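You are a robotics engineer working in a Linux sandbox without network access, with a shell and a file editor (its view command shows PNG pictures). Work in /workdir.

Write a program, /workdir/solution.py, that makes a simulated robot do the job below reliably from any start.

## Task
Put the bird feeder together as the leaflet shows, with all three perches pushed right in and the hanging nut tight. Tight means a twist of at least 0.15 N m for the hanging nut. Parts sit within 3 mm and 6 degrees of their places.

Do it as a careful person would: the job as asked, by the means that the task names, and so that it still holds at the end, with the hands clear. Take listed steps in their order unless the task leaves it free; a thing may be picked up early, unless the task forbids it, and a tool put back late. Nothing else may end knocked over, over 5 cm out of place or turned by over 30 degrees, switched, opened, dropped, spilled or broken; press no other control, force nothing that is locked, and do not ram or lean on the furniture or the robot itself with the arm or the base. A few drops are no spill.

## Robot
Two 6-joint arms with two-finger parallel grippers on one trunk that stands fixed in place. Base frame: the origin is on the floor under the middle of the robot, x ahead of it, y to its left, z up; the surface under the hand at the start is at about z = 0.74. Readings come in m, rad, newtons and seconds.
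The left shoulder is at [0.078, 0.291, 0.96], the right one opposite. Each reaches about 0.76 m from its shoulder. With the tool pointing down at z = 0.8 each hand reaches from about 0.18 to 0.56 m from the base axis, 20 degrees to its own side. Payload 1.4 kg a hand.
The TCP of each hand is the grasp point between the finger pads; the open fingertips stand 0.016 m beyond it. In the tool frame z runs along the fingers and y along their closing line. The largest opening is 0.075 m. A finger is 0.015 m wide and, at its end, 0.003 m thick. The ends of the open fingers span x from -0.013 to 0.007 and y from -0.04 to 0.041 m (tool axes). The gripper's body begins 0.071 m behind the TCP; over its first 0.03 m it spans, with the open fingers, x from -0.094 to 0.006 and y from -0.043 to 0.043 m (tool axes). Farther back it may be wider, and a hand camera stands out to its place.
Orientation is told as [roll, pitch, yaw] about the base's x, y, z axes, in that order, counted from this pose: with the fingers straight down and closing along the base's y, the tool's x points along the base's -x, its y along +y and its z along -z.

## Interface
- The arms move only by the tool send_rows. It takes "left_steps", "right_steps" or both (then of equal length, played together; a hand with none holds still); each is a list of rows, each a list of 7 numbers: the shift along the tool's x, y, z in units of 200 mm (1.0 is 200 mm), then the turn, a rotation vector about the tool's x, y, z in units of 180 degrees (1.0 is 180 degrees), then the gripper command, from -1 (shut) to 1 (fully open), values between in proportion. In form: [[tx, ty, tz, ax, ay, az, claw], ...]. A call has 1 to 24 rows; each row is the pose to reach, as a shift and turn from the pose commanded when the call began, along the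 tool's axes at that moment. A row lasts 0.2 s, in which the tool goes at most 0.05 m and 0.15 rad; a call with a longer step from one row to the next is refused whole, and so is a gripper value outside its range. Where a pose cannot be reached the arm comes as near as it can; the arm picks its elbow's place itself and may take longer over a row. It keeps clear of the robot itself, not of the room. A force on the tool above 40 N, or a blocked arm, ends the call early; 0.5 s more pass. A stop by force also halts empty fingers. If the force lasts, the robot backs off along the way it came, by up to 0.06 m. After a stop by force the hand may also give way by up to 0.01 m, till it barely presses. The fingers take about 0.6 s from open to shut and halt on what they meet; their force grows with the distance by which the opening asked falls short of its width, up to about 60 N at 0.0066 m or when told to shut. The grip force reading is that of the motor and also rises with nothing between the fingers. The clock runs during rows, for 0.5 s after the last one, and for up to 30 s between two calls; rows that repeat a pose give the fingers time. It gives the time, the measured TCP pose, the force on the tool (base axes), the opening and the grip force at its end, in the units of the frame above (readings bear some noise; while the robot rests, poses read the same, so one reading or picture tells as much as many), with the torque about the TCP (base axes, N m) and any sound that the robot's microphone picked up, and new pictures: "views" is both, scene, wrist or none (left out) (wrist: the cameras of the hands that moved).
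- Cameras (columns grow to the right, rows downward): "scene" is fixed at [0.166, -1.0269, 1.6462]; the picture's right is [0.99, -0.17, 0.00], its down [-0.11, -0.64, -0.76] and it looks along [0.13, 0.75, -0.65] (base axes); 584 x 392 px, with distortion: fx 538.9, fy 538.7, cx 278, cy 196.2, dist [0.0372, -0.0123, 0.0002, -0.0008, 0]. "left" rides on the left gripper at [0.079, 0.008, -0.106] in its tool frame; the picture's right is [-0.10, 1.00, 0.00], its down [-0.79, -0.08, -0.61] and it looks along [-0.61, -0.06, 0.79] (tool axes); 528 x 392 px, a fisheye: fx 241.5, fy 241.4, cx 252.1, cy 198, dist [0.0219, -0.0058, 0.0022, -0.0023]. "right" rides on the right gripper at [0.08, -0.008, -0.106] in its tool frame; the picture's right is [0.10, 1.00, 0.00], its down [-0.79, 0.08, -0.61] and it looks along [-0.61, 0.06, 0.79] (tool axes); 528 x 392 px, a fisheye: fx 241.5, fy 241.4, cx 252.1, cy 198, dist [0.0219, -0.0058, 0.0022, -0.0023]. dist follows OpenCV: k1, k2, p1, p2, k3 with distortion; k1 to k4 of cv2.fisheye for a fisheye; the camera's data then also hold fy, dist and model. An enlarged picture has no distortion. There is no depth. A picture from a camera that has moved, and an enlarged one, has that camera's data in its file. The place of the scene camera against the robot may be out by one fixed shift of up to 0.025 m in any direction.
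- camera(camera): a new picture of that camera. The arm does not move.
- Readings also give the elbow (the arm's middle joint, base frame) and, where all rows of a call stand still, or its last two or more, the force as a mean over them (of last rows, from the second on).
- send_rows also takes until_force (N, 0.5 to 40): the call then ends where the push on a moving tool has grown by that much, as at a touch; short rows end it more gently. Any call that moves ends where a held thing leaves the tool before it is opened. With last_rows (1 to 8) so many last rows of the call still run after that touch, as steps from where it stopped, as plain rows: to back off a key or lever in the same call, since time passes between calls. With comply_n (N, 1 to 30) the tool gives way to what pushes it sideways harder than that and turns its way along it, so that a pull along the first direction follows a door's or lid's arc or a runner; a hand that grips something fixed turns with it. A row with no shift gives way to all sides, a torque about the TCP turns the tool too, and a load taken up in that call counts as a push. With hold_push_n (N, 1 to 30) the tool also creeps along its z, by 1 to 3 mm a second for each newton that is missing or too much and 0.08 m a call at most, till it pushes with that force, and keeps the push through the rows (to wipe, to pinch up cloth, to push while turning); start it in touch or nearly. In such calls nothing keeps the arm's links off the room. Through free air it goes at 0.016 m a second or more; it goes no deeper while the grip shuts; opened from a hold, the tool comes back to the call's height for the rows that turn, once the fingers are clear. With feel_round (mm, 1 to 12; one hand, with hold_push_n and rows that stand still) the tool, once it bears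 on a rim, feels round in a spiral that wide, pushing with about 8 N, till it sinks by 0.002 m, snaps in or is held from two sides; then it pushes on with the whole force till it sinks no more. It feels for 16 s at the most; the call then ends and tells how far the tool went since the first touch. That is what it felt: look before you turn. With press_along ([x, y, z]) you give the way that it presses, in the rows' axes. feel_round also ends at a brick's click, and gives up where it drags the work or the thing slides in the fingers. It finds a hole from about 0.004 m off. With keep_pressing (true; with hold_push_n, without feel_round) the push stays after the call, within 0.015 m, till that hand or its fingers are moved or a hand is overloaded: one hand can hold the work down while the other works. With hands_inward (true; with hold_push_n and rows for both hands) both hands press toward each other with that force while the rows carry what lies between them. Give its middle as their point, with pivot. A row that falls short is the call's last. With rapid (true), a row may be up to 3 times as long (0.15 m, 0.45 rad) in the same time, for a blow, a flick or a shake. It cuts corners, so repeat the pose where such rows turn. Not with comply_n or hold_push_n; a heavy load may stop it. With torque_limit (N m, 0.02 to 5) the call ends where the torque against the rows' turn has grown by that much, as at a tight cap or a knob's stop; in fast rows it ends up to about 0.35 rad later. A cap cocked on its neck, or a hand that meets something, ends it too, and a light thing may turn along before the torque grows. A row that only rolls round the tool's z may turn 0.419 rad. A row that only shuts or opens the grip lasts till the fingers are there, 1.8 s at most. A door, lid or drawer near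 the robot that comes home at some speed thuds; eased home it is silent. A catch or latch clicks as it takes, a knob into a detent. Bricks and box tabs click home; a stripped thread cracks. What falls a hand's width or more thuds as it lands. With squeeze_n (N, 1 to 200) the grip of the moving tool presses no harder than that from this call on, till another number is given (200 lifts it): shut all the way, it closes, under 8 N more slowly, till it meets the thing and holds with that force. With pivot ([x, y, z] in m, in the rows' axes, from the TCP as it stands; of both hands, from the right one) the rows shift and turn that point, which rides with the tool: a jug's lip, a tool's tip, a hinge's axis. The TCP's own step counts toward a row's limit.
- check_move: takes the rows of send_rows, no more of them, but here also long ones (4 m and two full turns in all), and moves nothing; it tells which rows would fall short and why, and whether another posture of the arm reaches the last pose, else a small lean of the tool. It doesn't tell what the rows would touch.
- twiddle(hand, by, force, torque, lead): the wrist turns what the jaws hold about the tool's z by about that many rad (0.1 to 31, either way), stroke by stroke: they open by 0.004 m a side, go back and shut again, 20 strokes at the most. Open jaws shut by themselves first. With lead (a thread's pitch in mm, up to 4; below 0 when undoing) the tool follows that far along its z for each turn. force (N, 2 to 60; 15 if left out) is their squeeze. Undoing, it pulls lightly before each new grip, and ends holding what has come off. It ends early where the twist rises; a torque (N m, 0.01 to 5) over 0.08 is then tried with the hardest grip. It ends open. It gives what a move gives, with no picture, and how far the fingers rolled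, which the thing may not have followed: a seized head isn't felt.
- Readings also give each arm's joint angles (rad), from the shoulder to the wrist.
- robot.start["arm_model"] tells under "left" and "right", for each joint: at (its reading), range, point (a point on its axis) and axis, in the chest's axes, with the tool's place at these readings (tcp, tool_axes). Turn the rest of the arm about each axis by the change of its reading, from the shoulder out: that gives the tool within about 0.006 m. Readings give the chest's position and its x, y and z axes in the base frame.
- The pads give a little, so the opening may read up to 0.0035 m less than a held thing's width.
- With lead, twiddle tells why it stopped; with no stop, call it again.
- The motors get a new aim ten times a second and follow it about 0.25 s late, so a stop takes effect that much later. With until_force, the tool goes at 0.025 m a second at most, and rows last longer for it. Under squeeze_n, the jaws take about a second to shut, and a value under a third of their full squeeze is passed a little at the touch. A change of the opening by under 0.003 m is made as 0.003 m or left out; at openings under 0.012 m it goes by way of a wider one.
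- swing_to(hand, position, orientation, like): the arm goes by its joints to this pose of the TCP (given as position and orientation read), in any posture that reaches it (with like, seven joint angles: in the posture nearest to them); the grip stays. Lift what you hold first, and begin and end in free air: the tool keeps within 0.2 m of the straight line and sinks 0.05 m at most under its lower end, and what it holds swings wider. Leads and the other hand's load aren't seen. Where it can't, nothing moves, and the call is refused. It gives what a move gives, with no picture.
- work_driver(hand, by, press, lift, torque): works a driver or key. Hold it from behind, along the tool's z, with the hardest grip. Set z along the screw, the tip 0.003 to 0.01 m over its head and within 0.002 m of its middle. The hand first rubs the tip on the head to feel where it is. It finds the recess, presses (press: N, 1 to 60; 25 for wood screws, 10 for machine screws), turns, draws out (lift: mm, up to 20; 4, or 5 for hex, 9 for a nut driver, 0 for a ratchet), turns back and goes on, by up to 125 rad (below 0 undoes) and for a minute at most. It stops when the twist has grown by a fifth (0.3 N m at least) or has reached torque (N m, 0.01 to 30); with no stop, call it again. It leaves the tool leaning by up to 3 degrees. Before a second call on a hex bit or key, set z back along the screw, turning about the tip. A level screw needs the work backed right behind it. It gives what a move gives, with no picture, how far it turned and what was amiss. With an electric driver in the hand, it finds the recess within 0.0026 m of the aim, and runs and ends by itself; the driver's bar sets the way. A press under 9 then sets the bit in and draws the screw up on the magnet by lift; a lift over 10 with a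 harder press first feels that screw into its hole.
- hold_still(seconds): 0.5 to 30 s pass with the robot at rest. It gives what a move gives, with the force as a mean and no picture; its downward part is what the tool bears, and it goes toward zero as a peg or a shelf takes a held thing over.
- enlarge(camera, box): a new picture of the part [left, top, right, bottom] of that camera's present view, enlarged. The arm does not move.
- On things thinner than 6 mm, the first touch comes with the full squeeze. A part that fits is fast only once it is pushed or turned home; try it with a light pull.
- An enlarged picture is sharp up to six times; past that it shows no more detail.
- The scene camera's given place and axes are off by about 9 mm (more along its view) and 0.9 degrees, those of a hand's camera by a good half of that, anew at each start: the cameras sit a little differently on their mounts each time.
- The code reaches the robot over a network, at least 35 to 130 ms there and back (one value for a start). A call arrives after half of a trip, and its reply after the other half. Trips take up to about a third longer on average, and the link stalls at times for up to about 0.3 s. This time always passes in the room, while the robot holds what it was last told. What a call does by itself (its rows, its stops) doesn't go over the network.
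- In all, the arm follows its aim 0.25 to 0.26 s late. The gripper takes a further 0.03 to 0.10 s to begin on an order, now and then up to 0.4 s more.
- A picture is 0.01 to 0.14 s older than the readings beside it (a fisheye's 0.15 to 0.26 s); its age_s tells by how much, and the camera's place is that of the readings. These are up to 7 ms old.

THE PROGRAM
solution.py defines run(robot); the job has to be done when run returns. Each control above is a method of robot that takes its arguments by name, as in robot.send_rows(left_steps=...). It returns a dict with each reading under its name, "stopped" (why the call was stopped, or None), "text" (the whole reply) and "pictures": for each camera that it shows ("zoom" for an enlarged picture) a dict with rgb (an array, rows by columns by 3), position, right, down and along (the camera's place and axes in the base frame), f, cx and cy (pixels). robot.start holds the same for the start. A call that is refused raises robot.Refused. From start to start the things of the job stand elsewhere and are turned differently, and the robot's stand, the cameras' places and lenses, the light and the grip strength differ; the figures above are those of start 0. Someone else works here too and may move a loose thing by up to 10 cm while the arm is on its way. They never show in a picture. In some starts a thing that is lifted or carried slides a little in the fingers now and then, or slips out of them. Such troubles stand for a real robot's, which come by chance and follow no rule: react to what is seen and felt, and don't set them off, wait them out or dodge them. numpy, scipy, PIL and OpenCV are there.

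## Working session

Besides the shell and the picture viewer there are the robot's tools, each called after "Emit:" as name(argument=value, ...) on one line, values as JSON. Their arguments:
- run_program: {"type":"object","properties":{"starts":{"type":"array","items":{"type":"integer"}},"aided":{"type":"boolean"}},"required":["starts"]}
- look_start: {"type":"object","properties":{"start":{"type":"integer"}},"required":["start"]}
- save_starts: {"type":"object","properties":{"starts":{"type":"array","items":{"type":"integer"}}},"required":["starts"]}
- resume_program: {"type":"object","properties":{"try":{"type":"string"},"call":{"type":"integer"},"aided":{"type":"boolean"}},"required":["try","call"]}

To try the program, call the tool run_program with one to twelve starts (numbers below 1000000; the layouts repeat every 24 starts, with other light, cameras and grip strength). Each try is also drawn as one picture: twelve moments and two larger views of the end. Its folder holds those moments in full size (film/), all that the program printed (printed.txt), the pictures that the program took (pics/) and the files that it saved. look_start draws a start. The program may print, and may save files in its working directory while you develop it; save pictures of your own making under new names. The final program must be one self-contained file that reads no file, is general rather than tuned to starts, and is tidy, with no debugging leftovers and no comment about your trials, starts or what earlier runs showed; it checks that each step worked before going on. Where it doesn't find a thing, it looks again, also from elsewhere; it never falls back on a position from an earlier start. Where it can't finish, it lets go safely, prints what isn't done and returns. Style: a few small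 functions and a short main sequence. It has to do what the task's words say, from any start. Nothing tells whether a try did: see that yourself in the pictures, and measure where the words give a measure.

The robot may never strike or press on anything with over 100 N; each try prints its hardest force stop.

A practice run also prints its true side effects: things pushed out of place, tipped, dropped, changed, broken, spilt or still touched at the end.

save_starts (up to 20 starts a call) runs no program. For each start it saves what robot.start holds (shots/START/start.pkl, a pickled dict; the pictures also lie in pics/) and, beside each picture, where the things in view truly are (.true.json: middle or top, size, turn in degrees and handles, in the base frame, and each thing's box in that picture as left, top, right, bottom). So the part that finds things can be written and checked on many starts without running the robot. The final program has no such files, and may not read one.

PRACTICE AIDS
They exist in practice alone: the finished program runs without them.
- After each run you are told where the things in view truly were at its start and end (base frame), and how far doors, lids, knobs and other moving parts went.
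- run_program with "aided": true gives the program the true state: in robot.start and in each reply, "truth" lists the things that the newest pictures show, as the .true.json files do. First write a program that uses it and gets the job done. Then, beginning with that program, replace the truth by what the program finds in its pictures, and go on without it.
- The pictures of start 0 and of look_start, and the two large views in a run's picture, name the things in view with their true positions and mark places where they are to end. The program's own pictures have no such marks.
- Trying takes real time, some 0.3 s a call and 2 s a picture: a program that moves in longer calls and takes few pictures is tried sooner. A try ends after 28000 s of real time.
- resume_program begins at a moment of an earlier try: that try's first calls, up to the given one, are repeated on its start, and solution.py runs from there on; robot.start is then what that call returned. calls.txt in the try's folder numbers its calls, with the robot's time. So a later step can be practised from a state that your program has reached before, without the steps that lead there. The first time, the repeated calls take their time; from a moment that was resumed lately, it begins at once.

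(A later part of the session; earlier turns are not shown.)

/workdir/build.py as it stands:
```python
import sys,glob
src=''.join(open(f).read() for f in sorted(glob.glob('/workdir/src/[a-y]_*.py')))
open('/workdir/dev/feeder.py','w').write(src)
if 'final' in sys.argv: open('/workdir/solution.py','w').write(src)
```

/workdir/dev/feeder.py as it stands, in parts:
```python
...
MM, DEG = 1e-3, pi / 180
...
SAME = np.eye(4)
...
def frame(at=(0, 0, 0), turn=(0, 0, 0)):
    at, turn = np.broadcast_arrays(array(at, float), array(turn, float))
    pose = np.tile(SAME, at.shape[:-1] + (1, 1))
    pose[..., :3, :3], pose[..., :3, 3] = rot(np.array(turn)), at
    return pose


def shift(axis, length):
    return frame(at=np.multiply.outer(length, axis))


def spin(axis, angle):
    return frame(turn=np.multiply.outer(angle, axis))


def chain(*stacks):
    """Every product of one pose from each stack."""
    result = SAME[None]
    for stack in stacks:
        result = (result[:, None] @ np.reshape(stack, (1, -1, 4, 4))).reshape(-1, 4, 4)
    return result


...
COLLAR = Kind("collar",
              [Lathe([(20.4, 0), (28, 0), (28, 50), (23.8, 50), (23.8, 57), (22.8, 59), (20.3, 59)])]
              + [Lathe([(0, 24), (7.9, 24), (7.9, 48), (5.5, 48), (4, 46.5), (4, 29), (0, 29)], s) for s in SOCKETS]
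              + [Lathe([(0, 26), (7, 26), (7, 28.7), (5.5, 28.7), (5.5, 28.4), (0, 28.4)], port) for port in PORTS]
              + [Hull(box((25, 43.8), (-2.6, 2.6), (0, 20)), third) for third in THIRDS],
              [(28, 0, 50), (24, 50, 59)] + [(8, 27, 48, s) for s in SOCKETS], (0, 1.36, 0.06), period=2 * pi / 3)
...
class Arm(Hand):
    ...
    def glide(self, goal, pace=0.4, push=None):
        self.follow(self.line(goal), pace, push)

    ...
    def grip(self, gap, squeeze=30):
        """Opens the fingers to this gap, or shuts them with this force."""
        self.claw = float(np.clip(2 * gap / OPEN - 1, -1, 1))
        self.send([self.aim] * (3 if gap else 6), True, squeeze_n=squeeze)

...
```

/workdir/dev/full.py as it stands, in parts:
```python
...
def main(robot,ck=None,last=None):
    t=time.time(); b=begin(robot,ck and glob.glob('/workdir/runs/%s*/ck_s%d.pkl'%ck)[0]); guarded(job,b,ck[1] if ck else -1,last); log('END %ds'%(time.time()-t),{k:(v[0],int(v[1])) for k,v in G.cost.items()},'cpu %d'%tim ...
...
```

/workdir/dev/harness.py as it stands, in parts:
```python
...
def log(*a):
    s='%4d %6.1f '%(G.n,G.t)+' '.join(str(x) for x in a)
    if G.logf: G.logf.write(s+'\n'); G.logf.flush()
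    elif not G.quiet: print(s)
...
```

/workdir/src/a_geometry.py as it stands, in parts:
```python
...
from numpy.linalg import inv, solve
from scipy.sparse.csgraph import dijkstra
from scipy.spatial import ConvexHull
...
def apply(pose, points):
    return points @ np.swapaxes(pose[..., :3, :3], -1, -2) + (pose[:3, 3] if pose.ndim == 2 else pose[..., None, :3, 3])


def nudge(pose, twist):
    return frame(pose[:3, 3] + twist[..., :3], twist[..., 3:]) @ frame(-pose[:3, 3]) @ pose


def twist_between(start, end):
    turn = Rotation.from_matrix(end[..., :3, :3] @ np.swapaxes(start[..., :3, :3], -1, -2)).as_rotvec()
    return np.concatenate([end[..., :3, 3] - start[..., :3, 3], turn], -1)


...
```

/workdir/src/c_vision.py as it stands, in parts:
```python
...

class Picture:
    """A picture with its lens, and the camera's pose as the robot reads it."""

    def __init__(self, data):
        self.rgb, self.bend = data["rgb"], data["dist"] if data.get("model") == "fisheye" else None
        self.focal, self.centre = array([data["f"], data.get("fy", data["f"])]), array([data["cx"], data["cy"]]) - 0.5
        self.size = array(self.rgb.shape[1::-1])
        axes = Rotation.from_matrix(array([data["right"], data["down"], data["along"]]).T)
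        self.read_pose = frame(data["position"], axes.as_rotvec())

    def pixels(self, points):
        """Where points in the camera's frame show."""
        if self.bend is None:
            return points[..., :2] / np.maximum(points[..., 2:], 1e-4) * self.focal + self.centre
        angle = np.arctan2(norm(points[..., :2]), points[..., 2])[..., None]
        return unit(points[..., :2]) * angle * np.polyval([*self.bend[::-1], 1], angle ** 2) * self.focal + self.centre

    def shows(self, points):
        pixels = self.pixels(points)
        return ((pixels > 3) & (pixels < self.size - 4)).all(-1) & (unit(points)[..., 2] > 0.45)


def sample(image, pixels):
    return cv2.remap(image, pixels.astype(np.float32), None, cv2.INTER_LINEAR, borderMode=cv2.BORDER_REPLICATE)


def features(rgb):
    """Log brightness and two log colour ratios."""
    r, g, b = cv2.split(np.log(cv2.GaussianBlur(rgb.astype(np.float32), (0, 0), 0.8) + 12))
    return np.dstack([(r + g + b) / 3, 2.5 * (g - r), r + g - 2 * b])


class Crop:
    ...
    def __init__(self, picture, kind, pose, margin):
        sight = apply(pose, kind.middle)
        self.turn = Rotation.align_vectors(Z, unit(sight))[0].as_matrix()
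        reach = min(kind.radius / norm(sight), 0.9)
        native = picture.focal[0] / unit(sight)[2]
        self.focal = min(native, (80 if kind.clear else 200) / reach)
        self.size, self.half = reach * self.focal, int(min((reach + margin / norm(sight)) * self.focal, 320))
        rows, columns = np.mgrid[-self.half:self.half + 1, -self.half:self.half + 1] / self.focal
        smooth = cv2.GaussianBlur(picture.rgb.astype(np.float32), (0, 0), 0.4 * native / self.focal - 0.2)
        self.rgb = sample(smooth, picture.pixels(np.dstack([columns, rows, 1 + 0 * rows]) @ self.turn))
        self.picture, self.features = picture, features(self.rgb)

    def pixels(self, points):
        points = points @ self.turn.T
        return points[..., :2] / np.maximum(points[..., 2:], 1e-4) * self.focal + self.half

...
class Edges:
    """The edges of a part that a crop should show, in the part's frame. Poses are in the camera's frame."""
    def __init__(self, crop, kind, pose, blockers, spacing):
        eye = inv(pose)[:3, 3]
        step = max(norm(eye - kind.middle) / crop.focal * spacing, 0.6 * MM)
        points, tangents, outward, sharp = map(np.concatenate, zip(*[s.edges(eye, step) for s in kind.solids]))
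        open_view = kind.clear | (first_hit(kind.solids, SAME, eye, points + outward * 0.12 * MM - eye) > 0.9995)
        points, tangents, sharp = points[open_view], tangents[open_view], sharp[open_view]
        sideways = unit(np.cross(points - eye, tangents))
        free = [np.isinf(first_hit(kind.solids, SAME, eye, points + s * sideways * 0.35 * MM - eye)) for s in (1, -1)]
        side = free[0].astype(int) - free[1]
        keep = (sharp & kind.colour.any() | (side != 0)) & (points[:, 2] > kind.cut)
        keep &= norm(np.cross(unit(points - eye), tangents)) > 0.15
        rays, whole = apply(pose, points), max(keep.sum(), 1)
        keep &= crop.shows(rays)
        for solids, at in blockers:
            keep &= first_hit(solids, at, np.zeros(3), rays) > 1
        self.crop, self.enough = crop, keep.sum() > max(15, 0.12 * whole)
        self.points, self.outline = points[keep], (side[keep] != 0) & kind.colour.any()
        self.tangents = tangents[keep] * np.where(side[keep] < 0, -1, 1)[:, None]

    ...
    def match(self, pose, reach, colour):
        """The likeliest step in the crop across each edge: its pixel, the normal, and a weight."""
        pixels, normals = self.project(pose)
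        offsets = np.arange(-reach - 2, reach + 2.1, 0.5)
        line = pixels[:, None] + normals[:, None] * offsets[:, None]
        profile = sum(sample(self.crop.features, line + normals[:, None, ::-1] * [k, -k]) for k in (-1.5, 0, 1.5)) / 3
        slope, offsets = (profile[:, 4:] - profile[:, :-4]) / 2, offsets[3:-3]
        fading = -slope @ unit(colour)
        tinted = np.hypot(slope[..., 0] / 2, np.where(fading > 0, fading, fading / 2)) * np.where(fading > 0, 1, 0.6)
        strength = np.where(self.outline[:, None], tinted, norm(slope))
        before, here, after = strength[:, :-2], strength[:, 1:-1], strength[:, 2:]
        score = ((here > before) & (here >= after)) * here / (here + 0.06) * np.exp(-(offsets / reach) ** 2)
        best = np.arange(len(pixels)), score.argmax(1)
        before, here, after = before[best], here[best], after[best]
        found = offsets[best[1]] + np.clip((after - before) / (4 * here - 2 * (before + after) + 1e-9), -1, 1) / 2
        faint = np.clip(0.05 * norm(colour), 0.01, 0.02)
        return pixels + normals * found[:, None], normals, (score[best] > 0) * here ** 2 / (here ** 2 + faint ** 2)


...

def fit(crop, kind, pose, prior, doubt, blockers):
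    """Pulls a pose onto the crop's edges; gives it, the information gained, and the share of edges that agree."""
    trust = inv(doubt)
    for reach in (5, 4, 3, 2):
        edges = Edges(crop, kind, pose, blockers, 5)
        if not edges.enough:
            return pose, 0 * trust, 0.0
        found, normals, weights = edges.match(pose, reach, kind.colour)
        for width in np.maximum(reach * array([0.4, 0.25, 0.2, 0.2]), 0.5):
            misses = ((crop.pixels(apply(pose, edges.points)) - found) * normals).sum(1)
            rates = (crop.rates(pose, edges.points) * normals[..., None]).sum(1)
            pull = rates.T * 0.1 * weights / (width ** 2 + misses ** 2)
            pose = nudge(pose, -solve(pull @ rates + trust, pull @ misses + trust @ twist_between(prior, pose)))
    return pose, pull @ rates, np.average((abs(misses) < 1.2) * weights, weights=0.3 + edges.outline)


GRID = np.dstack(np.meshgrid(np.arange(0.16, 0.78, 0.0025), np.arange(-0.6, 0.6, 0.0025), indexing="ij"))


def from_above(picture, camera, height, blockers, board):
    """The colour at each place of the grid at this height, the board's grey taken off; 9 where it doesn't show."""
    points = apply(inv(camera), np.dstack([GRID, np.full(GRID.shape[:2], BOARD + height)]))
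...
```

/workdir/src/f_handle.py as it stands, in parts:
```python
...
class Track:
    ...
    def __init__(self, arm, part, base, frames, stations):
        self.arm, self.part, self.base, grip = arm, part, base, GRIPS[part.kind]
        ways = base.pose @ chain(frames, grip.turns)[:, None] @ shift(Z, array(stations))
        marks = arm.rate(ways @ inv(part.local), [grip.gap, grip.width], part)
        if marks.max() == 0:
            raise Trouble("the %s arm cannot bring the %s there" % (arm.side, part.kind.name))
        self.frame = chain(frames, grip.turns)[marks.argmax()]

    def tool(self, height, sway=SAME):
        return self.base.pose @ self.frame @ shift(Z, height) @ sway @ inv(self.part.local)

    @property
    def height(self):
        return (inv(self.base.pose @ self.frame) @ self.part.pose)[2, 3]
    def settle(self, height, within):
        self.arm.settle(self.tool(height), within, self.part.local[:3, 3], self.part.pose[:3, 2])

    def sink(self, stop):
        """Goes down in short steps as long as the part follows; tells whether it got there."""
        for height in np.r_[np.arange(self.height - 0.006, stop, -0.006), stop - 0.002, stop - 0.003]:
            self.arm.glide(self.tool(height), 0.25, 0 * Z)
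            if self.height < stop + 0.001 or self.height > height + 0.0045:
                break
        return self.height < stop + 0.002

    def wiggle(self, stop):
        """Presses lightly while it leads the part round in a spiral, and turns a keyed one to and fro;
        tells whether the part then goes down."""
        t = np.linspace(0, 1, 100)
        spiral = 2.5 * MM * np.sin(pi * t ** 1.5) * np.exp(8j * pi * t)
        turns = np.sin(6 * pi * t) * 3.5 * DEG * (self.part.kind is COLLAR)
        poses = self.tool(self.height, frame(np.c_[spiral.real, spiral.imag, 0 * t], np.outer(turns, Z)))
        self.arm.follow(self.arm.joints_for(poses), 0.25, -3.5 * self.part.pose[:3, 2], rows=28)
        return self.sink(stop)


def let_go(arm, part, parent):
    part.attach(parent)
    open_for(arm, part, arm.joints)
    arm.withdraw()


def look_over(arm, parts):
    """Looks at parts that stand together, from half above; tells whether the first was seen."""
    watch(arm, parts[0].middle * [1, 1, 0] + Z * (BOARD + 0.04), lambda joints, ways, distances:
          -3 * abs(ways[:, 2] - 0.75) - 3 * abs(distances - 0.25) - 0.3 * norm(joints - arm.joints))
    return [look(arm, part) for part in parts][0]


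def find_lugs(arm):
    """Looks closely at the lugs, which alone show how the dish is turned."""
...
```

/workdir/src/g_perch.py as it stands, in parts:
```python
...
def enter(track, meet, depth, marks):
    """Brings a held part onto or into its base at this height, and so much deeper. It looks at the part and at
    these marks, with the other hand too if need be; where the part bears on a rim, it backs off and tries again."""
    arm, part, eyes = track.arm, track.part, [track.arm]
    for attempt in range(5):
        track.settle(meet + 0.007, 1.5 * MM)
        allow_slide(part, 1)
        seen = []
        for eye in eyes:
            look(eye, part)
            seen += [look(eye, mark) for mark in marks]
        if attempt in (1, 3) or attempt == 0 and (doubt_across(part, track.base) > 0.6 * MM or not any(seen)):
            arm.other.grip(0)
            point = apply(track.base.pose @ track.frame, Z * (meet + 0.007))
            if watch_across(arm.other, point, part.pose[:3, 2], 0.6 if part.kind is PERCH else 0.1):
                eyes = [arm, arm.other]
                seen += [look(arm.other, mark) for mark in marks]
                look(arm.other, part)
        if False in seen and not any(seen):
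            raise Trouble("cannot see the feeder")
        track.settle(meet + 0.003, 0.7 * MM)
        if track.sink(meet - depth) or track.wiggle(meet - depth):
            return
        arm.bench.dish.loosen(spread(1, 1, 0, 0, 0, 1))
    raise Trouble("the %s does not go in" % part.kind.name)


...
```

```bash
cd /workdir && cat dev/bias.py dev/exp_wig.py dev/harness.py | head -230; cat sum.sh last.sh; ls runs | tail -12
```

```text
import sys; sys.path.insert(0,'/workdir/dev')
from harness import *
import re
def fit7(crop,kind,pose,prior,doubt,hiding):
    trust=np.zeros((7,7)); trust[:6,:6]=inv(doubt*25); trust[6,6]=1/4; sw=0
    for reach in (3,2,2):
        edges=Edges(crop,kind,pose,hiding,5)
        if not edges.enough: return None
        found,normals,weights=edges.match(pose,reach,kind.colour)
        for width in (.8,.6,.5,.5):
            misses=((crop.pixels(apply(pose,edges.points))-found)*normals).sum(1)+sw*edges.outline
            rates=np.c_[(crop.rates(pose,edges.points)*normals[...,None]).sum(1),edges.outline]
            pull=rates.T*.1*weights/(width**2+misses**2)
            d=-solve(pull@rates+trust,pull@misses+trust@np.r_[twist_between(prior,pose),sw]); pose=nudge(pose,d[:6]); sw+=d[6]
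    return pose,sw,np.sqrt(inv(pull@rates+trust)[6,6]),np.sqrt(np.average(np.minimum(misses**2,1),weights=weights+1e-9))
def go(run,ns):
    for n in ns:
        b,arm,part,pic,a=replay(run,n); G.quiet=True; G.bench=b
        if not F.measure(arm,part,pic,*a): continue
        L=G.last; r=fit7(L['crop'],part.kind,L['pose'],L['prior'],L['doubt'],L['hiding'])
        if r: yield n,G.line,r[1],r[2],1e3*(norm(apply(r[0],part.kind.middle))-norm(apply(L['pose'],part.kind.middle))),r[3],part.parent is arm
if __name__=='__main__':
  for run in sys.argv[2:]:
    run=glob.glob('/workdir/runs/%s*'%run)[0]; rows={}
    for l in open(run+'/log.txt'):
        w=l.split()
        if len(w)>5 and w[2]=='see' and w[5]=='ok': rows.setdefault((w[3],w[4]),[]).append(int(w[0]))
    for k,ns in sorted(rows.items(),key=lambda x:x[0][::-1]):
        if sys.argv[1]!='all' and k[1] not in sys.argv[1]: continue
        R=list(go(run,ns[::len(ns)//6+1]))
        if R: print(k,'swell',np.round([r[2] for r in R],2),'sd %.2f'%np.median([r[3] for r in R]),'depth',np.round([r[4] for r in R],1),'rms %.3f'%np.mean([r[5] for r in R]),flush=True)
import sys; sys.path.insert(0,'/workdir/dev')
import full
from full import *
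_fol=F.Arm.follow
def fol(self,path,*a,**k):
    q0=self.joints; l0=self.aim-q0; r=_fol(self,path,*a,**k)
    I=lambda v:np.round(v*1e3).astype(int)
    log('   follow want',I(path[-1]-q0),'short',I(path[-1]-self.joints),'lead0',I(l0),'lead',I(self.aim-self.joints)); return r
F.Arm.follow=fol
def trials(b):
    arm=b.left; part=arm.held[0]; collar=b.collar; meet=MOUTH; depth=.014
    socket=max(SOCKETS,key=lambda s:(collar.pose@s)[:3,2]@part.pose[:3,2])
    track=Track(arm,part,collar,socket,[MOUTH+.012,HOME]); base=track.frame
    up=(track.base.pose@base)[2,:3]; side=np.cross(up,Z); P=apply(collar.pose@socket,Z*.04)
    def where():
        d=twist_between(SAME,inv(collar.pose@base)@part.pose)*U; return 'side %.1f up %.1f depth %.1f yaw %.1f pitch %.1f'%(d[:3]@side,d[:3]@up,d[2],d[3:]@up,d[3:]@side),G.reply['left_force']
    off=lambda a,c:frame((a*side+c*up)*MM)
    for name,steps in (('u',[(0,0),(0,2),(0,4),(0,6),(0,9),(0,2),(3,2),(-3,2)]),):
        track.frame=base@off(0,-1); track.settle(meet+.007,1.5*MM); track.settle(meet+.003,.7*MM); zoom(arm.other,P,name+'_'); r=track.sink(meet-depth); track.frame=base; log('STUCK',r,where()); h=track.height
        for k,(a,c) in enumerate(steps):
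            arm.glide(track.tool(h,off(a,c)),.1,-3*part.pose[:3,2]); log('STAGE',(a,c),where()); zoom(arm.other,P,name+str(k))
            if track.height<.038: break
        arm.glide(track.tool(meet+.007),.25)
    F.look(arm,part); F.look(arm.other,part); F.look(arm.other,collar)
    for k,(a,c) in enumerate([(0,0),(0,1.5),(0,3),(1.5,2.5),(-1.5,2.5),(0,4.5),(0,2.5),(0,2.5),(2.5,2.5),(-2.5,2.5),(0,5.5),(0,2),(0,3.5),(1,1.5),(-1,3.5),(1,3.5),(0,2.5),(0,1)]):
        arm.glide(track.tool(meet+.005,off(a,c)),.25,0*Z); w0=where()[0]
        arm.glide(track.tool(meet-.002,off(a,c)),.25,0*Z); w1=where()[0]
        arm.glide(track.tool(meet-.008,off(a,c)),.25,-1*part.pose[:3,2]); log('POKE',(a,c),w0,'|',w1,'|',*where())
def main(robot):
    os.makedirs('m',exist_ok=True); G.logf=open('log.txt','w'); G.n=287
    b=G.bench=undump('/workdir/runs/062_start64/m/0287.pkl',Spy(robot))[0]; b.dice=np.random.default_rng(0)
    guarded(trials,b)
"dev only: logs, checkpoints"
import sys,os,pickle,io,time,traceback,glob,json
import numpy as np, cv2
import feeder as F
from feeder import *
np.set_printoptions(precision=2,suppress=True,linewidth=220)
KINDS={k.name:k for k in (DISH,CONE,COLLAR,PERCH,TUBE,ROOF,NUT,ROD,TIPS,CRADLES,LUGS)}
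class G: n=0; t=0; logf=None; bench=None; truth=None; pic=None; last={}; quiet=False
def log(*a):
    s='%4d %6.1f '%(G.n,G.t)+' '.join(str(x) for x in a)
    if G.logf: G.logf.write(s+'\n'); G.logf.flush()
    elif not G.quiet: print(s)
F.log=log
class Spy:
    def __init__(s,robot): s._r=robot; s.start=robot.start; s.Refused=robot.Refused
    def __getattr__(s,name):
        f=getattr(s._r,name)
        def call(**k):
            t0=time.time()
            try: r=f(**k)
            except s._r.Refused as e:
                log('REFUSED',name,str(e)[:300]); raise
            c=G.cost.setdefault(name,[0,0]); c[0]+=1; c[1]+=round(time.time()-t0,1)
            G.n+=1; G.t=r.get('time',G.t); G.reply=r
            if r.get('truth'): G.truth=r['truth']
            if r.get('pictures'): G.pic={k:v for k,v in list(r['pictures'].values())[0].items() if k!='rgb'}
            txt=r.get('text','')
            extra=[l for l in txt.split('\n') if l and not l.startswith(('time','left_','right_','chest','truth','stops so far')) and 'joints allow' not in l] if name not in('enlarge','camera') else []
            if G.gaps and name=='send_rows': log('   gaps',[(r[h+'_finger_gap'],r[h+'_gripper_force']) for h in('left','right')])
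            if r.get('stopped') or (extra and G.verbose): log('  reply',name,r.get('stopped'),extra)
            return r
        return call
G.cost={}; G.verbose=True; G.gaps=False
class Pk(pickle.Pickler):
    def persistent_id(s,o):
        if isinstance(o,F.Kind): return o.name
        if isinstance(o,Spy) or o is getattr(G.bench,'robot',0): return 'robot'
        if isinstance(o,np.ndarray) and o.ndim==3 and o.size>1e5: return 'none'
class Up(pickle.Unpickler):
    def persistent_load(s,k): return s.robot if k=='robot' else None if k=='none' else KINDS[k]
def dump(o,f):
    with open(f,'wb') as h: Pk(h).dump(o)
def undump(f,robot=None):
    u=Up(open(f,'rb')); u.robot=robot; return u.load()
def mark(name,*extra):
    dump((G.bench,G.n,extra),f'ck_{name}.pkl'); log('MARK',name,'call',G.n)
def overlay(pic,kind,pose,hiding,pose0=None):
    im=np.clip(pic.rgb,0,255).astype(np.uint8); k=528/len(im); im=cv2.resize(im,(528,528),interpolation=cv2.INTER_CUBIC)
    for P,cols in ((pose0,((0,255,255),)*2),(pose,((255,0,0),(0,0,255)))):
        if P is None: continue
        e=Edges(pic,kind,P,hiding,(7 if P is pose else 14)/k)
        if len(e.points)==0: continue
        for u,o in zip(e.project(P)[0],e.outline): cv2.circle(im,tuple(np.round(((u+.5)*k-.5)*16).astype(int).tolist()),18,cols[0] if o else cols[1],-1,cv2.LINE_AA,4)
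    return im
_fit,_measure=F.fit,F.measure
def fit_(picture,kind,pose,prior,doubt,blockers):
    r=_fit(picture,kind,pose,prior,doubt,blockers); G.fits.append(dict(crop=picture,pose=r[0],info=r[1],agree=r[2],prior=prior,doubt=doubt,hiding=blockers,size=picture.size)); return r
def measure_(arm,part,picture,*a,**k):
    if G.logf: dump((arm.bench,arm.side,arm.belief.bodies.index(part),G.pic,a or tuple(k.values())),f'm/{G.n:04d}.pkl')
    t=time.time(); G.fits=[]; ok=_measure(arm,part,picture,*a,**k); G.last=L=max(G.fits,key=lambda f:f['agree'])
    tw=twist_between(L['prior'],L['pose']); w=both(arm.camera.pose)@tw*np.repeat([1e3,1/DEG],3)
    G.line='%s %s %s agree %.2f chi %.1f size %d'%(arm.side[0].upper(),part.kind.name,'ok' if ok else 'NO',L['agree'],tw@solve(L['doubt'],tw),L['size'])+(' vs %.2f'%min(f['agree'] for f in G.fits))*(len(G.fits)>1)
    log('see',G.line,w.round(1),'%.1fs'%(time.time()-t))
    G.im=overlay(L['crop'],part.kind,L['pose'],L['hiding'],L['prior'])
    cv2.putText(G.im,'%d %s'%(G.n,G.line),(3,18),0,.55,(255,255,0),2)
    if G.logf: cv2.imwrite(f'm/{G.n:04d}.jpg',G.im[...,::-1])
    return ok
F.fit,F.measure=fit_,measure_
U=np.repeat([1e3,1/DEG],3)
def rel(a,c):
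    J=both(c.pose).T@a.seen_from(c); return twist_between(SAME,inv(c.pose)@a.pose)*U, np.sqrt(np.diag(J@a.belief.cov@J.T))*U
def report(b):
    for a in b.arms:
        sd=np.sqrt(np.diag(b.belief.cov))
        log(a.side,'base',a.values[:3]*1e3,'off',a.values[3:9]/DEG,'sd',sd[a.errors][3:9]/DEG,'sag',a.values[9:15]/DEG,'cam',twist_between(a.mount,a.camera.local)*np.repeat([1e3,1/DEG],3),'sd',sd[a.camera.errors]*np.repeat([1e3,1/DEG],3))
    for p in b.parts: log(p.kind.name,p.known,(p.middle*1e3).round(1),'z axis',p.pose[:3,2],'yaw %.1f'%(np.arctan2(p.pose[1,0],p.pose[0,0])/DEG))
    log('board',b.board.round(3).tolist())
def begin(robot,ck=None):
    os.makedirs('m',exist_ok=True); G.logf=open('log.txt','w'); spy=Spy(robot); G.n=0; G.truth=robot.start.get('truth')
    if ck:
        G.bench,G.n,G.extra=undump(ck,spy); log('resumed',ck)
    else: G.bench=Bench(spy)
    return G.bench
def guarded(f,*a):
    try: f(*a)
    except Exception:
        log(traceback.format_exc()); print(traceback.format_exc()[-700:])
def snap(cam,name,box=None):
    r=G.bench.robot.enlarge(camera=cam,box=box) if box else G.bench.robot.camera(camera=cam)
    cv2.imwrite(name+'.jpg',list(r['pictures'].values())[0]['rgb'][...,::-1])
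def scene(P,size,name):
    if not hasattr(G,'sc'): G.sc=G.bench.robot.camera(camera='scene')['pictures']['scene']
    c=G.sc; x=array([c['right'],c['down'],c['along']])@(array(P)-c['position']); u=x[:2]/x[2]*c['f']+[c['cx'],c['cy']]; w=size*c['f']/x[2]/2
    box=[int(max(0,u[0]-w*1.3)),int(max(0,u[1]-w)),int(min(583,u[0]+w*1.3)),int(min(391,u[1]+w))]
    try: snap('scene',name,box)
    except Exception: pass
def load_pic(run,ref):
    for f in sorted(glob.glob(run+'/pics/*.json')):
        d=json.load(open(f))
        if 'f' in d and all(np.allclose(d[k],ref[k]) for k in ('f','cx','cy','position','age_s')): break
    else: raise KeyError
    d['rgb']=cv2.imread(f[:-4]+'png')[...,::-1].copy(); return Picture(d)
def replay(run,n):
    b,side,i,ref,a=undump(f'{run}/m/{n:04d}.pkl'); arm=getattr(b,side); G.n=n
    if not hasattr(b,'lugs'): b.lugs=Part(b.belief,LUGS,b.dish)
    return b,arm,b.belief.bodies[i],load_pic(run,ref),a
def tile(ims,cols=4,scale=.7,out='/workdir/pics/m.png'):
    ims=[cv2.resize(i,None,fx=scale,fy=scale,interpolation=cv2.INTER_AREA) for i in ims]
    h=max(i.shape[0] for i in ims);w=max(i.shape[1] for i in ims)
    W=np.zeros((h*((len(ims)+cols-1)//cols),w*cols,3),np.uint8)
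    for k,i in enumerate(ims): W[k//cols*h:k//cols*h+i.shape[0],k%cols*w:k%cols*w+i.shape[1]]=i
    cv2.imwrite(out,W[...,::-1])
_glide=F.Arm.glide
def glide_(self,goal,*a,**k):
    q0=self.joints; tq=self.joints_for(goal); r=_glide(self,goal,*a,**k)
    if G.moves: log('   glide',self.side[0],'want',((tq-q0)*1e3).round(),'miss',((tq-self.joints)*1e3).round(),'lead',((self.aim-self.joints)*1e3).round(),(twist_between(self.pose,goal)*U).round(1))
    return r
F.Arm.glide=glide_; G.moves=True
def zoom(arm,P,name,half=44):
    u=arm.lens.pixels(apply(inv(arm.camera.pose),P)); u=np.clip(u,half,arm.lens.size-half-1); snap(arm.side,name,np.r_[u-half,u+half].astype(int).tolist())
#!/bin/bash
# sum.sh RUNPREFIX : the steps and troubles of a run
for p in "$@"; do for d in /workdir/runs/$p*; do echo "== $(basename $d)"; grep -E '!!|at \[|perch out|> plan|set_down|sweep \[.[a-z]|REFUSED|reply|END|Error|check_not|force|sink failed' $d/log.txt | grep -v "None \['stops so far" | awk '{$2=""; k=$3 $4 $5 $6 $7; if(k!=p || $3!="reply")print; p=k}' | cut -c1-${W:-150} | head -${N:-45}; grep truth $d/log.txt | tail -1 | cut -c1-330; done; done
#!/bin/bash
d=$(ls -d /workdir/runs/* | tail -1); echo $d; tail -n ${1:-200} $d/log.txt | cut -c1-${2:-200}
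053_start10
054_start10
055_start10
056_start7
057_start7
058_start40
059_start64
060_start7
061_start64
062_start64
063_start64
064_start64
```

```bash
cd /workdir && cp -r src /tmp/src_before_swell && (time python3 dev/bias.py all 061 > /tmp/bias0.txt 2>&1); cut -c1-190 /tmp/bias0.txt | head -30
cat > /tmp/e.py <<'E'
import sys; sys.path.insert(0,'dev'); from ed import *
sub('c_vision.py','''def features(rgb):
    """Log brightness and two log colour ratios."""
    r, g, b = cv2.split(np.log(cv2.GaussianBlur(rgb.astype(np.float32), (0, 0), 0.8) + 12))
    return np.dstack([(r + g + b) / 3, 2.5 * (g - r), r + g - 2 * b])
''','''def soften(rgb):
    return cv2.GaussianBlur(rgb.astype(np.float32), (0, 0), 0.8) + 12


def features(rgb):
    """Log brightness and two log colour ratios."""
    return np.log(soften(rgb)) @ MIX
''','''class Picture:''','''MIX = np.float32([(1 / 3, -2.5, 1), (1 / 3, 2.5, 1), (1 / 3, 0, -2)])      # from red, green and blue to features


class Picture:''','''        self.picture, self.features = picture, features(self.rgb)''','''        self.picture, self.soft, self.features = picture, soften(self.rgb), features(self.rgb)''',
'''        profile = sum(sample(self.crop.features, line + normals[:, None, ::-1] * [k, -k]) for k in (-1.5, 0, 1.5)) / 3
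''','''        profile = sum(sample(self.crop.soft, line + normals[:, None, ::-1] * [k, -k]) for k in (-1.5, 0, 1.5))
        profile = profile / profile.mean(1, keepdims=True) @ MIX      # a logarithm would draw edges to their dark side
''')
E
python3 /tmp/e.py && python3 build.py && (python3 dev/bias.py all 061 > /tmp/bias1.txt 2>&1); cut -c1-190 /tmp/bias1.txt | head -30
```

```text
('L', 'collar') swell [-0.81  0.03 -1.07 -0.14 -0.86 -0.31] sd 0.25 depth [-0.8 -0.  -1.3 -0.1 -0.4 -0. ] rms 0.647
('R', 'collar') swell [ 0.47 -0.37 -0.19 -0.78 -1.29 -0.83] sd 0.19 depth [ 0.4 -0.3 -0.1 -0.3 -0.2 -0.6] rms 0.598
('L', 'cone') swell [ 0.4   0.09 -0.66  0.25] sd 0.36 depth [ 0.8  0.1 -0.5  0.3] rms 0.531
('L', 'dish') swell [ 0.53  0.   -0.1  -0.92  0.17  0.12] sd 0.22 depth [ 2.3 -0.   1.  -0.6  1.5  0.1] rms 0.609
('R', 'dish') swell [-0.43 -0.24 -0.26 -0.08 -0.17 -0.19] sd 0.25 depth [-1.8  0.5 -0.3 -0.2 -0.2 -0.2] rms 0.504
('L', 'fingertips') swell [-0.36] sd 0.59 depth [0.8] rms 0.524
('R', 'fingertips') swell [0.37] sd 0.47 depth [-0.5] rms 0.388
('L', 'lugs') swell [0.] sd 2.00 depth [0.3] rms 0.596
('R', 'nut') swell [0.16 0.2  0.24 0.23 0.27] sd 0.14 depth [2.7 0.8 2.  1.5 1.6] rms 0.549
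('L', 'perch') swell [ 0.75  0.44 -0.15  0.3   0.08 -0.09] sd 0.48 depth [ 2.   0.3 -0.3  0.8 -0.9 -1.5] rms 0.531
('R', 'perch') swell [0.33 0.37 1.34 0.7  0.95 0.36] sd 0.33 depth [2.6 1.9 1.9 1.  2.5 1.1] rms 0.369
('L', 'rod') swell [0. 0.] sd 2.00 depth [-4.4 -3.5] rms 0.526
('L', 'roof') swell [-1.83 -1.7 ] sd 0.36 depth [-7.  -7.9] rms 0.518
('R', 'roof') swell [-0.71 -0.72 -0.76 -0.89 -0.96 -0.75] sd 0.38 depth [-2.3 -2.6 -2.5 -3.  -3.4 -2.8] rms 0.565
('L', 'tube') swell [0.17 0.19 0.09 0.15 0.2 ] sd 0.25 depth [1.  1.  0.3 0.5 0.7] rms 0.406
('L', 'collar') swell [-0.5   0.05 -0.47 -0.15 -0.79 -0.43] sd 0.23 depth [-0.7  0.  -0.7 -0.1 -0.5 -0.3] rms 0.596
('R', 'collar') swell [ 0.11 -0.37 -0.48 -0.4  -1.09 -1.  ] sd 0.19 depth [ 0.1 -0.3 -0.4 -0.2  0.3  0. ] rms 0.587
('L', 'cone') swell [-0.17 -0.28 -0.36 -0.08] sd 0.37 depth [-0.3 -0.3 -0.3 -0.1] rms 0.472
('L', 'dish') swell [ 0.13 -0.15  0.07 -0.54 -0.23 -0.19] sd 0.19 depth [ 0.4 -0.2  0.6 -0.5 -0.3 -0.3] rms 0.462
('R', 'dish') swell [-0.47 -0.24 -0.23 -0.2  -0.23 -0.12] sd 0.25 depth [-3.9  0.3 -0.3 -0.4 -0.3 -0.2] rms 0.475
('L', 'fingertips') swell [0.04] sd 0.61 depth [0.] rms 0.483
('R', 'fingertips') swell [0.59] sd 0.48 depth [-0.8] rms 0.404
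('L', 'lugs') swell [0.] sd 2.00 depth [0.1] rms 0.661
('R', 'nut') swell [0.08 0.11 0.12 0.14 0.16] sd 0.13 depth [2.7 0.  1.1 1.  0.9] rms 0.511
('L', 'perch') swell [ 0.44  0.02  0.07 -0.32 -0.17 -0.21] sd 0.40 depth [ 1.1  0.4  0.  -0.7 -1.5 -0.6] rms 0.449
('R', 'perch') swell [-0.08 -0.04  0.59 -0.04  0.23  0.12] sd 0.30 depth [0.1 0.5 0.7 0.2 0.8 0.5] rms 0.329
('L', 'rod') swell [0. 0.] sd 2.00 depth [-3.1 -3.4] rms 0.453
('L', 'roof') swell [-1.29 -1.3 ] sd 0.40 depth [-4.2 -6.6] rms 0.500
('R', 'roof') swell [-0.21 -0.25 -0.42 -0.58 -0.61 -0.53] sd 0.38 depth [-0.6 -1.  -1.4 -2.  -2.1 -1.9] rms 0.568
('L', 'tube') swell [0.08 0.11 0.   0.07 0.13] sd 0.25 depth [0.7 0.7 0.  0.3 0.6] rms 0.403
real	0m32.489s
user	0m32.460s
sys	0m0.600s
```

```bash
cd /workdir && cp dev/feeder.py /tmp/f_lin.py && sed -i 's|        profile = profile / profile.mean(1, keepdims=True) @ MIX .*|        profile = profile**2; profile = profile / profile.mean(1, keepdims=True) @ MIX / 2|' dev/feeder.py && (python3 dev/bias.py all 061 > /tmp/bias2.txt 2>&1); cut -c1-190 /tmp/bias2.txt | head -30; cp /tmp/f_lin.py dev/feeder.py; python3 dev/bias.py roof,rod,collar,perch 057 2>&1 | cut -c1-190 | head
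```

```text
('L', 'collar') swell [-0.21 -0.16 -0.07 -0.24 -0.77 -0.57] sd 0.24 depth [-0.1 -0.1 -0.2 -0.1 -0.7 -0.5] rms 0.636
('R', 'collar') swell [-0.13 -0.48 -0.75  0.03 -0.79 -0.62] sd 0.20 depth [-0.1 -0.5 -0.8  0.1  0.5  0.2] rms 0.612
('L', 'cone') swell [-0.62 -0.23  0.01 -0.57] sd 0.37 depth [-1.4 -0.3  0.  -1. ] rms 0.484
('L', 'dish') swell [-0.26 -0.35  0.15 -0.29 -0.53 -0.45] sd 0.19 depth [-0.8 -0.4 -0.  -0.3 -1.1 -0.9] rms 0.502
('R', 'dish') swell [-0.69 -0.18 -0.23 -0.34 -0.27 -0.07] sd 0.26 depth [-4.   0.5 -0.3 -0.8 -0.4 -0.2] rms 0.559
('L', 'fingertips') swell [0.59] sd 0.62 depth [-0.9] rms 0.447
('R', 'fingertips') swell [0.72] sd 0.48 depth [-0.9] rms 0.411
('L', 'lugs') swell [0.] sd 2.00 depth [-0.2] rms 0.719
('R', 'nut') swell [0.08 0.1  0.08 0.11 0.13] sd 0.14 depth [ 1.3 -0.5  0.1  0.4  0.2] rms 0.538
('L', 'perch') swell [ 0.4  -0.35  0.33 -0.38 -0.42 -0.14] sd 0.48 depth [-0.5  0.4  0.  -1.8 -2.  -0.8] rms 0.440
('R', 'perch') swell [-0.53 -0.51  0.06 -0.53 -0.1  -0.07] sd 0.26 depth [-2.3 -0.9 -0.2 -0.9  0.1  0.1] rms 0.327
('L', 'rod') swell [0. 0.] sd 2.00 depth [-1.2 -0.2] rms 0.456
('L', 'roof') swell [ 0.2  -0.17] sd 0.37 depth [ 2.8 -0.4] rms 0.512
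('R', 'roof') swell [0.59 0.66 0.7  0.6  0.67 0.68] sd 0.35 depth [2.3 2.3 2.7 2.4 2.7 2.7] rms 0.566
('L', 'tube') swell [-0.01  0.03 -0.08 -0.01  0.05] sd 0.25 depth [ 0.5  0.5 -0.2  0.1  0.4] rms 0.406
Traceback (most recent call last):
  File "/workdir/dev/bias.py", line 30, in <module>
    R=list(go(run,ns[::len(ns)//6+1]))
  File "/workdir/dev/bias.py", line 19, in go
    if not F.measure(arm,part,pic,*a): continue
           ~~~~~~~~~^^^^^^^^^^^^^^^^^
  File "/workdir/dev/harness.py", line 60, in measure_
    t=time.time(); G.fits=[]; ok=_measure(arm,part,picture,*a,**k); G.last=L=max(G.fits,key=lambda f:f['agree'])
                                 ~~~~~~~~^^^^^^^^^^^^^^^^^^^^^^^^^
  File "/workdir/dev/feeder.py", line 1063, in measure
```

```bash
cd /workdir && cat > /tmp/e.py <<'E'
import sys; sys.path.insert(0,'dev'); from ed import *
cut('c_vision.py','def fit(crop','GRID = ','''def fit(crop, kind, pose, prior, doubt, blockers):
    """Pulls a pose onto the crop's edges, allowing that the outline shows a little swollen or shrunk.
    Gives the pose, the information gained, and the share of edges that agree."""
    trust, swell = block_diag(inv(doubt), 4), 0.0
    for reach in (5, 4, 3, 2):
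        edges = Edges(crop, kind, pose, blockers, 5)
        if not edges.enough:
            return pose, 0 * doubt, 0.0
        found, normals, weights = edges.match(pose, reach, kind.colour)
        for width in np.maximum(reach * array([0.4, 0.25, 0.2, 0.2]), 0.5):
            misses = ((crop.pixels(apply(pose, edges.points)) - found) * normals).sum(1) + swell * edges.outermost
            rates = np.c_[(crop.rates(pose, edges.points) * normals[..., None]).sum(1), edges.outermost]
            pull = rates.T * 0.1 * weights / (width ** 2 + misses ** 2)
            step = -solve(pull @ rates + trust, pull @ misses + trust @ np.r_[twist_between(prior, pose), swell])
            pose, swell = nudge(pose, step[:6]), swell + step[6]
    gained = pull @ rates
    gained -= np.outer(gained[6], gained[6]) / (gained[6, 6] + trust[6, 6])
    return pose, gained[:6, :6], np.average((abs(misses) < 1.2) * weights, weights=0.3 + edges.outline)


''')
sub('c_vision.py','''        self.points, self.outline = points[keep], (side[keep] != 0) & kind.colour.any()
''','''        self.points, self.outermost = points[keep], side[keep] != 0
        self.outline = self.outermost & kind.colour.any()
''')
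sub('a_geometry.py','from scipy.sparse.csgraph','from scipy.linalg import block_diag\nfrom scipy.sparse.csgraph')
E
python3 /tmp/e.py && python3 build.py && (python3 dev/bias.py all 061 > /tmp/bias3.txt 2>&1); cut -c1-190 /tmp/bias3.txt | head -30; ls dev
```

```text
('L', 'collar') swell [-0.49 -0.1  -0.45 -0.16 -0.79 -0.43] sd 0.23 depth [ 0.1  0.  -0.7 -0.  -0.2  0. ] rms 0.597
('R', 'collar') swell [ 0.11 -0.37 -0.44 -0.4  -1.09 -1.  ] sd 0.19 depth [ 0.  -0.1 -0.2  0.   0.3  0. ] rms 0.585
('L', 'cone') swell [-0.2  -0.28 -0.35 -0.09] sd 0.37 depth [ 0.1 -0.1 -0.1 -0.1] rms 0.472
('L', 'dish') swell [ 0.12 -0.15  0.07 -0.52 -0.23 -0.2 ] sd 0.19 depth [ 0.2 -0.1  0.6 -0.3 -0.1 -0.1] rms 0.463
('R', 'dish') swell [-0.46 -0.25 -0.23 -0.19 -0.24 -0.12] sd 0.25 depth [-2.2  0.5 -0.  -0.3 -0.3 -0.1] rms 0.474
('L', 'fingertips') swell [0.02] sd 0.62 depth [0.1] rms 0.484
('R', 'fingertips') swell [0.59] sd 0.48 depth [-0.6] rms 0.404
('L', 'lugs') swell [0.] sd 2.00 depth [-0.2] rms 0.661
('R', 'nut') swell [0.08 0.11 0.12 0.14 0.16] sd 0.13 depth [2.6 0.1 0.9 0.9 0.7] rms 0.512
('L', 'perch') swell [ 0.44 -0.12  0.01 -0.34 -0.17 -0.21] sd 0.38 depth [-0.2  0.7  0.1 -0.4 -0.8 -0.4] rms 0.452
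('R', 'perch') swell [-0.08 -0.05  0.58 -0.05  0.23  0.13] sd 0.30 depth [0.7 0.8 0.6 0.5 0.6 0.6] rms 0.329
('L', 'rod') swell [0. 0.] sd 2.00 depth [-3.8 -3.6] rms 0.457
('L', 'roof') swell [-1.29 -1.74] sd 0.40 depth [-2.4 -6.7] rms 0.551
('R', 'roof') swell [-0.22 -0.25 -0.41 -0.58 -0.6  -0.56] sd 0.38 depth [ 1.3 -0.2 -0.5 -1.2 -1.4 -1.4] rms 0.569
('L', 'tube') swell [0.08 0.11 0.   0.07 0.13] sd 0.25 depth [ 0.7  0.6 -0.   0.2  0.4] rms 0.404
__pycache__
bias.py
ed.py
exp_wig.py
fake.py
feeder.py
full.py
harness.py
kin.py
mot.py
plot.py
selfcol.py
sfit.py
shapes.py
t_collar.py
t_fing.py
t_fric.py
t_fric2.py
vis.py
```

```bash
cd /workdir && cat > /tmp/e.py <<'E'
import sys; sys.path.insert(0,'dev'); from ed import *
sub('f_handle.py','''        self.frame = chain(frames, grip.turns)[marks.argmax()]

    def tool(self, height, sway=SAME):
        return self.base.pose @ self.frame @ shift(Z, height) @ sway @ inv(self.part.local)
''','''        self.frame = chain(frames, grip.turns)[marks.argmax()]
        self.up = (base.pose @ self.frame)[2, :3] * [1, 1, 0]
        self.aside = shift(self.up, 0.8 * MM)      # a level part dips as it starts to move

    def tool(self, height, sway=SAME):
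        return self.base.pose @ self.frame @ shift(Z, height) @ self.aside @ sway @ inv(self.part.local)
''','''        for height in np.r_[np.arange(self.height - 0.006, stop, -0.006), stop - 0.002, stop - 0.003]:
            self.arm.glide(self.tool(height), 0.25, 0 * Z)
''','''        for k, height in enumerate(np.r_[np.arange(self.height - 0.006, stop, -0.006), stop - 0.002, stop - 0.003]):
            self.arm.glide(self.tool(height), 0.25, -min(k, 1) * self.part.pose[:3, 2])
''','''        return self.sink(stop)


def let_go''','''        return self.sink(stop)

    def probe(self, start, stop):
        """Tries again from this height, a little aside or turned; tells whether the part went down anywhere."""
        first, ring = self.aside, np.arctan2(self.up[1], self.up[0]) + array([0, 1, -1, 2, -2, 3]) * pi / 3
        asides = frame(2.7 * MM * np.c_[np.cos(ring), np.sin(ring), 0 * ring])
        for aside in spin(Z, array([2.5, -2.5, 5, -5]) * DEG) if self.part.kind is COLLAR else asides:
            self.arm.glide(self.tool(start), 0.25, 0 * Z)
            self.aside = first @ aside
            self.settle(start, MM)
            if self.sink(stop):
                return True
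        self.aside = first
        return False


def let_go''')
sub('g_perch.py','''        if track.sink(meet - depth) or track.wiggle(meet - depth):
''','''        if track.sink(meet - depth) or track.wiggle(meet - depth) or track.probe(meet + 0.003, meet - depth):
''')
E
python3 /tmp/e.py && python3 build.py && grep -h END runs/05[5-9]*/log.txt runs/06[01]*/log.txt | cut -c1-250; grep -c 'see ' runs/057*/log.txt; grep MARK runs/057*/log.txt; head -40 dev/fake.py
```

```text
 271  373.7 END 1165s {'send_rows': (145, 500), 'enlarge': (116, 236), 'camera': (10, 32)} cpu 400
 751 1229.7 END 2108s {'send_rows': (491, 1727), 'enlarge': (242, 233), 'camera': (18, 16)} cpu 137
 356  529.6 END 881s {'send_rows': (172, 334), 'enlarge': (169, 125), 'camera': (15, 11)} cpu 416
 539  726.3 END 926s {'send_rows': (293, 516), 'enlarge': (141, 145), 'camera': (105, 106)} cpu 163
 875 1277.3 END 2439s {'send_rows': (517, 1629), 'enlarge': (342, 366), 'camera': (16, 56)} cpu 397
242
  57  114.7 MARK s0 call 57
 121  213.3 MARK s1 call 121
 197  323.6 MARK s2 call 197
 244  385.8 MARK s3 call 244
 310  466.8 MARK s4 call 310
 388  585.2 MARK s5 call 388
 435  648.1 MARK s6 call 435
 507  765.0 MARK s7 call 507
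 575  854.4 MARK s8 call 575
 708 1161.8 MARK s9 call 708
 723 1182.2 MARK s10 call 723
 737 1204.5 MARK s11 call 737
 751 1229.7 MARK end call 751
"a kinematic stand-in: perfect perception, for the planning"
import sys; sys.path.insert(0,'/workdir/dev')
from harness import *
class Fake:
    class Refused(Exception): pass
    def __init__(s,n):
        s.start=pickle.load(open(f'/workdir/shots/{n}/start.pkl','rb')); s.T={h:tool_pose(s.start,h) for h in('left','right')}; s.r=dict(s.start,stopped=None,text='',pictures={}); s.n=0; s.turns=0
    def send_rows(s,**k):
        for h in s.T:
            if h+'_steps' in k:
                R=array(k[h+'_steps']); P=frame(R[:,:3]*.2,R[:,3:6]*pi); d=twist_between(np.r_[SAME[None],P[:-1]],P)
                assert len(R)<=24 and norm(d[:,:3]).max()<.05 and norm(d[:,3:]).max()<.15,(len(R),d)
                arm=getattr(G.bench,h); s.T[h]=s.T[h]@P[-1]
                s.r[h+'_position']=s.T[h][:3,3]; s.r[h+'_orientation']=Rotation.from_matrix(s.T[h][:3,:3]@FINGERS_DOWN[:3,:3]).as_euler('xyz')
                if R[-1,6]>-1: s.r[h+'_finger_gap']=(R[-1,6]+1)/2*.075
                elif 'squeeze_n' in k:
                    near=[p for p in G.bench.parts if p.known and G.bench.distance(apply(arm.pose,Z[None]*.01),[q for q in G.bench.parts if q is not p],False)[0]<.002]
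                    p=min(near,key=lambda p:p.kind.radius,default=None)
                    s.r[h+'_finger_gap']=0 if p is None else .005 if p.kind is NUT and p.parent is G.bench.dish else GRIPS[p.kind].width
                s.turns+='torque_limit' in k; s.r['stopped']='torque' if 'torque_limit' in k and s.turns>20 else None
        return s.r
def truths(n):
    T={}
    for f in sorted(glob.glob(f'/workdir/shots/{n}/pics/*.true.json')):
        d=json.load(open(f)); d=d if isinstance(d,list) else d.get('things',d)
        for t in d: T.setdefault(t['name'].split()[-1],{})[tuple(t['centre'])]=t.get('yaw',0)
    return T
def setup(n,seed=0):
    G.n=0; b=G.bench=Bench(Spy(Fake(n))); T=truths(n); dice=np.random.default_rng(n+100*seed); perch=sorted(T['perch'],key=lambda c:-c[1])
    for a in b.arms:
        a.friction=np.full(6,1e-9); a.values[a.OFFSETS]=dice.normal(0,1,6)*array([.5,.5,.5,3,1,2.5])*DEG; a.read(tool_pose(b.robot.start,a.side))
    for p in b.parts:
        c=perch[b.perches.index(p)] if p.kind is PERCH else list(T[p.kind.name])[0]; yaw=T[p.kind.name][c]*DEG
        p.rest(c[0],c[1],{PERCH:pi,NUT:yaw-pi/2}.get(p.kind,yaw),1)
    b.board=array([perch[0][0]+.069,perch[0][1]+.172])+np.outer((-.5,.5),BOARD_SIZE); b.floor=BOARD
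    for p,c in zip(b.perches,b.cradles): c.local=p.pose; c.known=True
    b.belief.cov*=1e-2; return b
notes=[]
def wrapf(name,fmt):
    f=getattr(F,name)
```

```bash
cd /workdir && timeout 500 python3 dev/fake.py 0 3 2>&1 | cut -c1-220 | head -20; cat > solution.py <<'E'
import sys; sys.path.insert(0,'/workdir/dev')
import full
def run(robot): full.main(robot)
E
```

```text
0 con:L0.41 col:L0.65 per:R0.23 [dish>0.42,0.05] per:R0.25(21s) [dish>0.38,0.15] per:R0.25 tub:L1.00 roo:R0.69 nut:R0.41 turn:0.77 | 323 calls 50s
3 con:L0.34 [dish>0.40,0.18] col:L0.59 per:R0.45 per:L0.37 [dish>0.40,0.04] per:R0.46 tub:L1.00 roo:R0.71 [nut>0.34,-0.30] nut:R0.41 turn:0.14 | 335 calls 47s
```

Emit:
run_program(starts=[88])

```text
start 88: the program ran to its end; ended at 1383 s after 755 calls; force stops 0; side effects: none; picture: runs/065_start88/film.png
truly, at the start (base frame, m): feeder dish middle [0.252, 0.068, 0.84], turned -42.0 degrees; seed cone middle [0.245, 0.321, 0.762], turned 158.0 degrees; port collar middle [0.449, 0.221, 0.778], turned 99.0 degrees; perch middle [0.263, -0.094, 0.763], turned -90.0 degrees; perch middle [0.263, -0.154, 0.763], turned -90.0 degrees; perch middle [0.262, -0.214, 0.763], turned -90.0 degrees; seed tube middle [0.381, 0.419, 0.791], turned -155.0 degrees; feeder roof middle [0.447, -0.11, 0.765], turned 99.0 degrees; hanging nut middle [0.294, -0.253, 0.758], turned -88.0 degrees; bird feeder parts board middle [0.333, 0.076, 0.751], turned -90.0 degrees; bird feeder leaflet middle [0.645, 0.135, 0.873], turned -96.0 degrees
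truly, at the end (base frame, m): feeder dish middle [0.294, 0.003, 0.84], turned -34.0 degrees; port collar middle [0.303, 0.002, 0.792], turned 86.0 degrees; perch middle [0.265, 0.063, 0.785], turned -152.0 degrees; perch middle [0.362, -0.002, 0.785], turned 86.0 degrees; perch middle [0.258, -0.053, 0.785], turned -30.0 degrees; seed tube middle [0.295, 0.004, 0.855], turned 142.0 degrees; feeder roof middle [0.294, 0.003, 0.905], turned 176.0 degrees; hanging nut middle [0.294, 0.003, 0.943], turned 130.0 degrees; sponge middle [0.485, -0.605, 0.896]; bird feeder parts board middle [0.333, 0.076, 0.751], turned -90.0 degrees; coffee bean beaker middle [0.34, -0.7, 0.92], turned 90.0 degrees; bird feeder leaflet middle [0.645, 0.135, 0.873], turned -96.0 degrees
183 trouble: the left arm cannot bring the perch there
215 trouble: the left arm was stopped: stopped in row 5 (left hand): the held thing left the tool; the commanded pose is now the measured one
421 trouble: the left arm was stopped: stopped in row 8 (left hand): the held thing left the tool; the commanded pose is now the measured one
```

Emit:
run_program(starts=[37])

```text
start 37: the program ran to its end; ended at 301 s after 206 calls; force stops 0; side effects: none; picture: runs/066_start37/film.png
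truly, at the start (base frame, m): feeder dish middle [0.483, -0.054, 0.84], turned 81.0 degrees; seed cone middle [0.358, 0.017, 0.762], turned 94.0 degrees; port collar middle [0.509, 0.14, 0.778], turned 49.0 degrees; perch middle [0.422, -0.223, 0.763], turned -90.0 degrees; perch middle [0.422, -0.283, 0.763], turned -90.0 degrees; perch middle [0.422, -0.343, 0.763], turned -90.0 degrees; seed tube middle [0.519, 0.337, 0.791], turned 134.0 degrees; feeder roof middle [0.654, -0.381, 0.765], turned 87.0 degrees; hanging nut middle [0.509, -0.455, 0.758], turned 135.0 degrees; bird feeder parts board middle [0.489, -0.052, 0.751], turned -90.0 degrees
truly, at the end (base frame, m): feeder dish middle [0.483, -0.054, 0.84], turned 81.0 degrees; seed cone middle [0.695, -0.208, 0.753], turned 76.0 degrees; port collar middle [0.509, 0.14, 0.778], turned 49.0 degrees; perch middle [0.422, -0.223, 0.763], turned -90.0 degrees; perch middle [0.422, -0.283, 0.763], turned -90.0 degrees; perch middle [0.422, -0.343, 0.763], turned -90.0 degrees; seed tube middle [0.519, 0.337, 0.791], turned 134.0 degrees; feeder roof middle [0.654, -0.381, 0.765], turned 87.0 degrees; hanging nut middle [0.509, -0.455, 0.758], turned 135.0 degrees; bird feeder parts board middle [0.489, -0.052, 0.751], turned -90.0 degrees
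100 trouble: the right arm was stopped: stopped in row 6 (right hand): the held thing left the tool; the commanded pose is now the measured one
128 trouble: cannot find the cone
154 trouble: cannot find the cone
180 trouble: cannot find the cone
206 trouble: cannot find the cone
206 not done: cone
```

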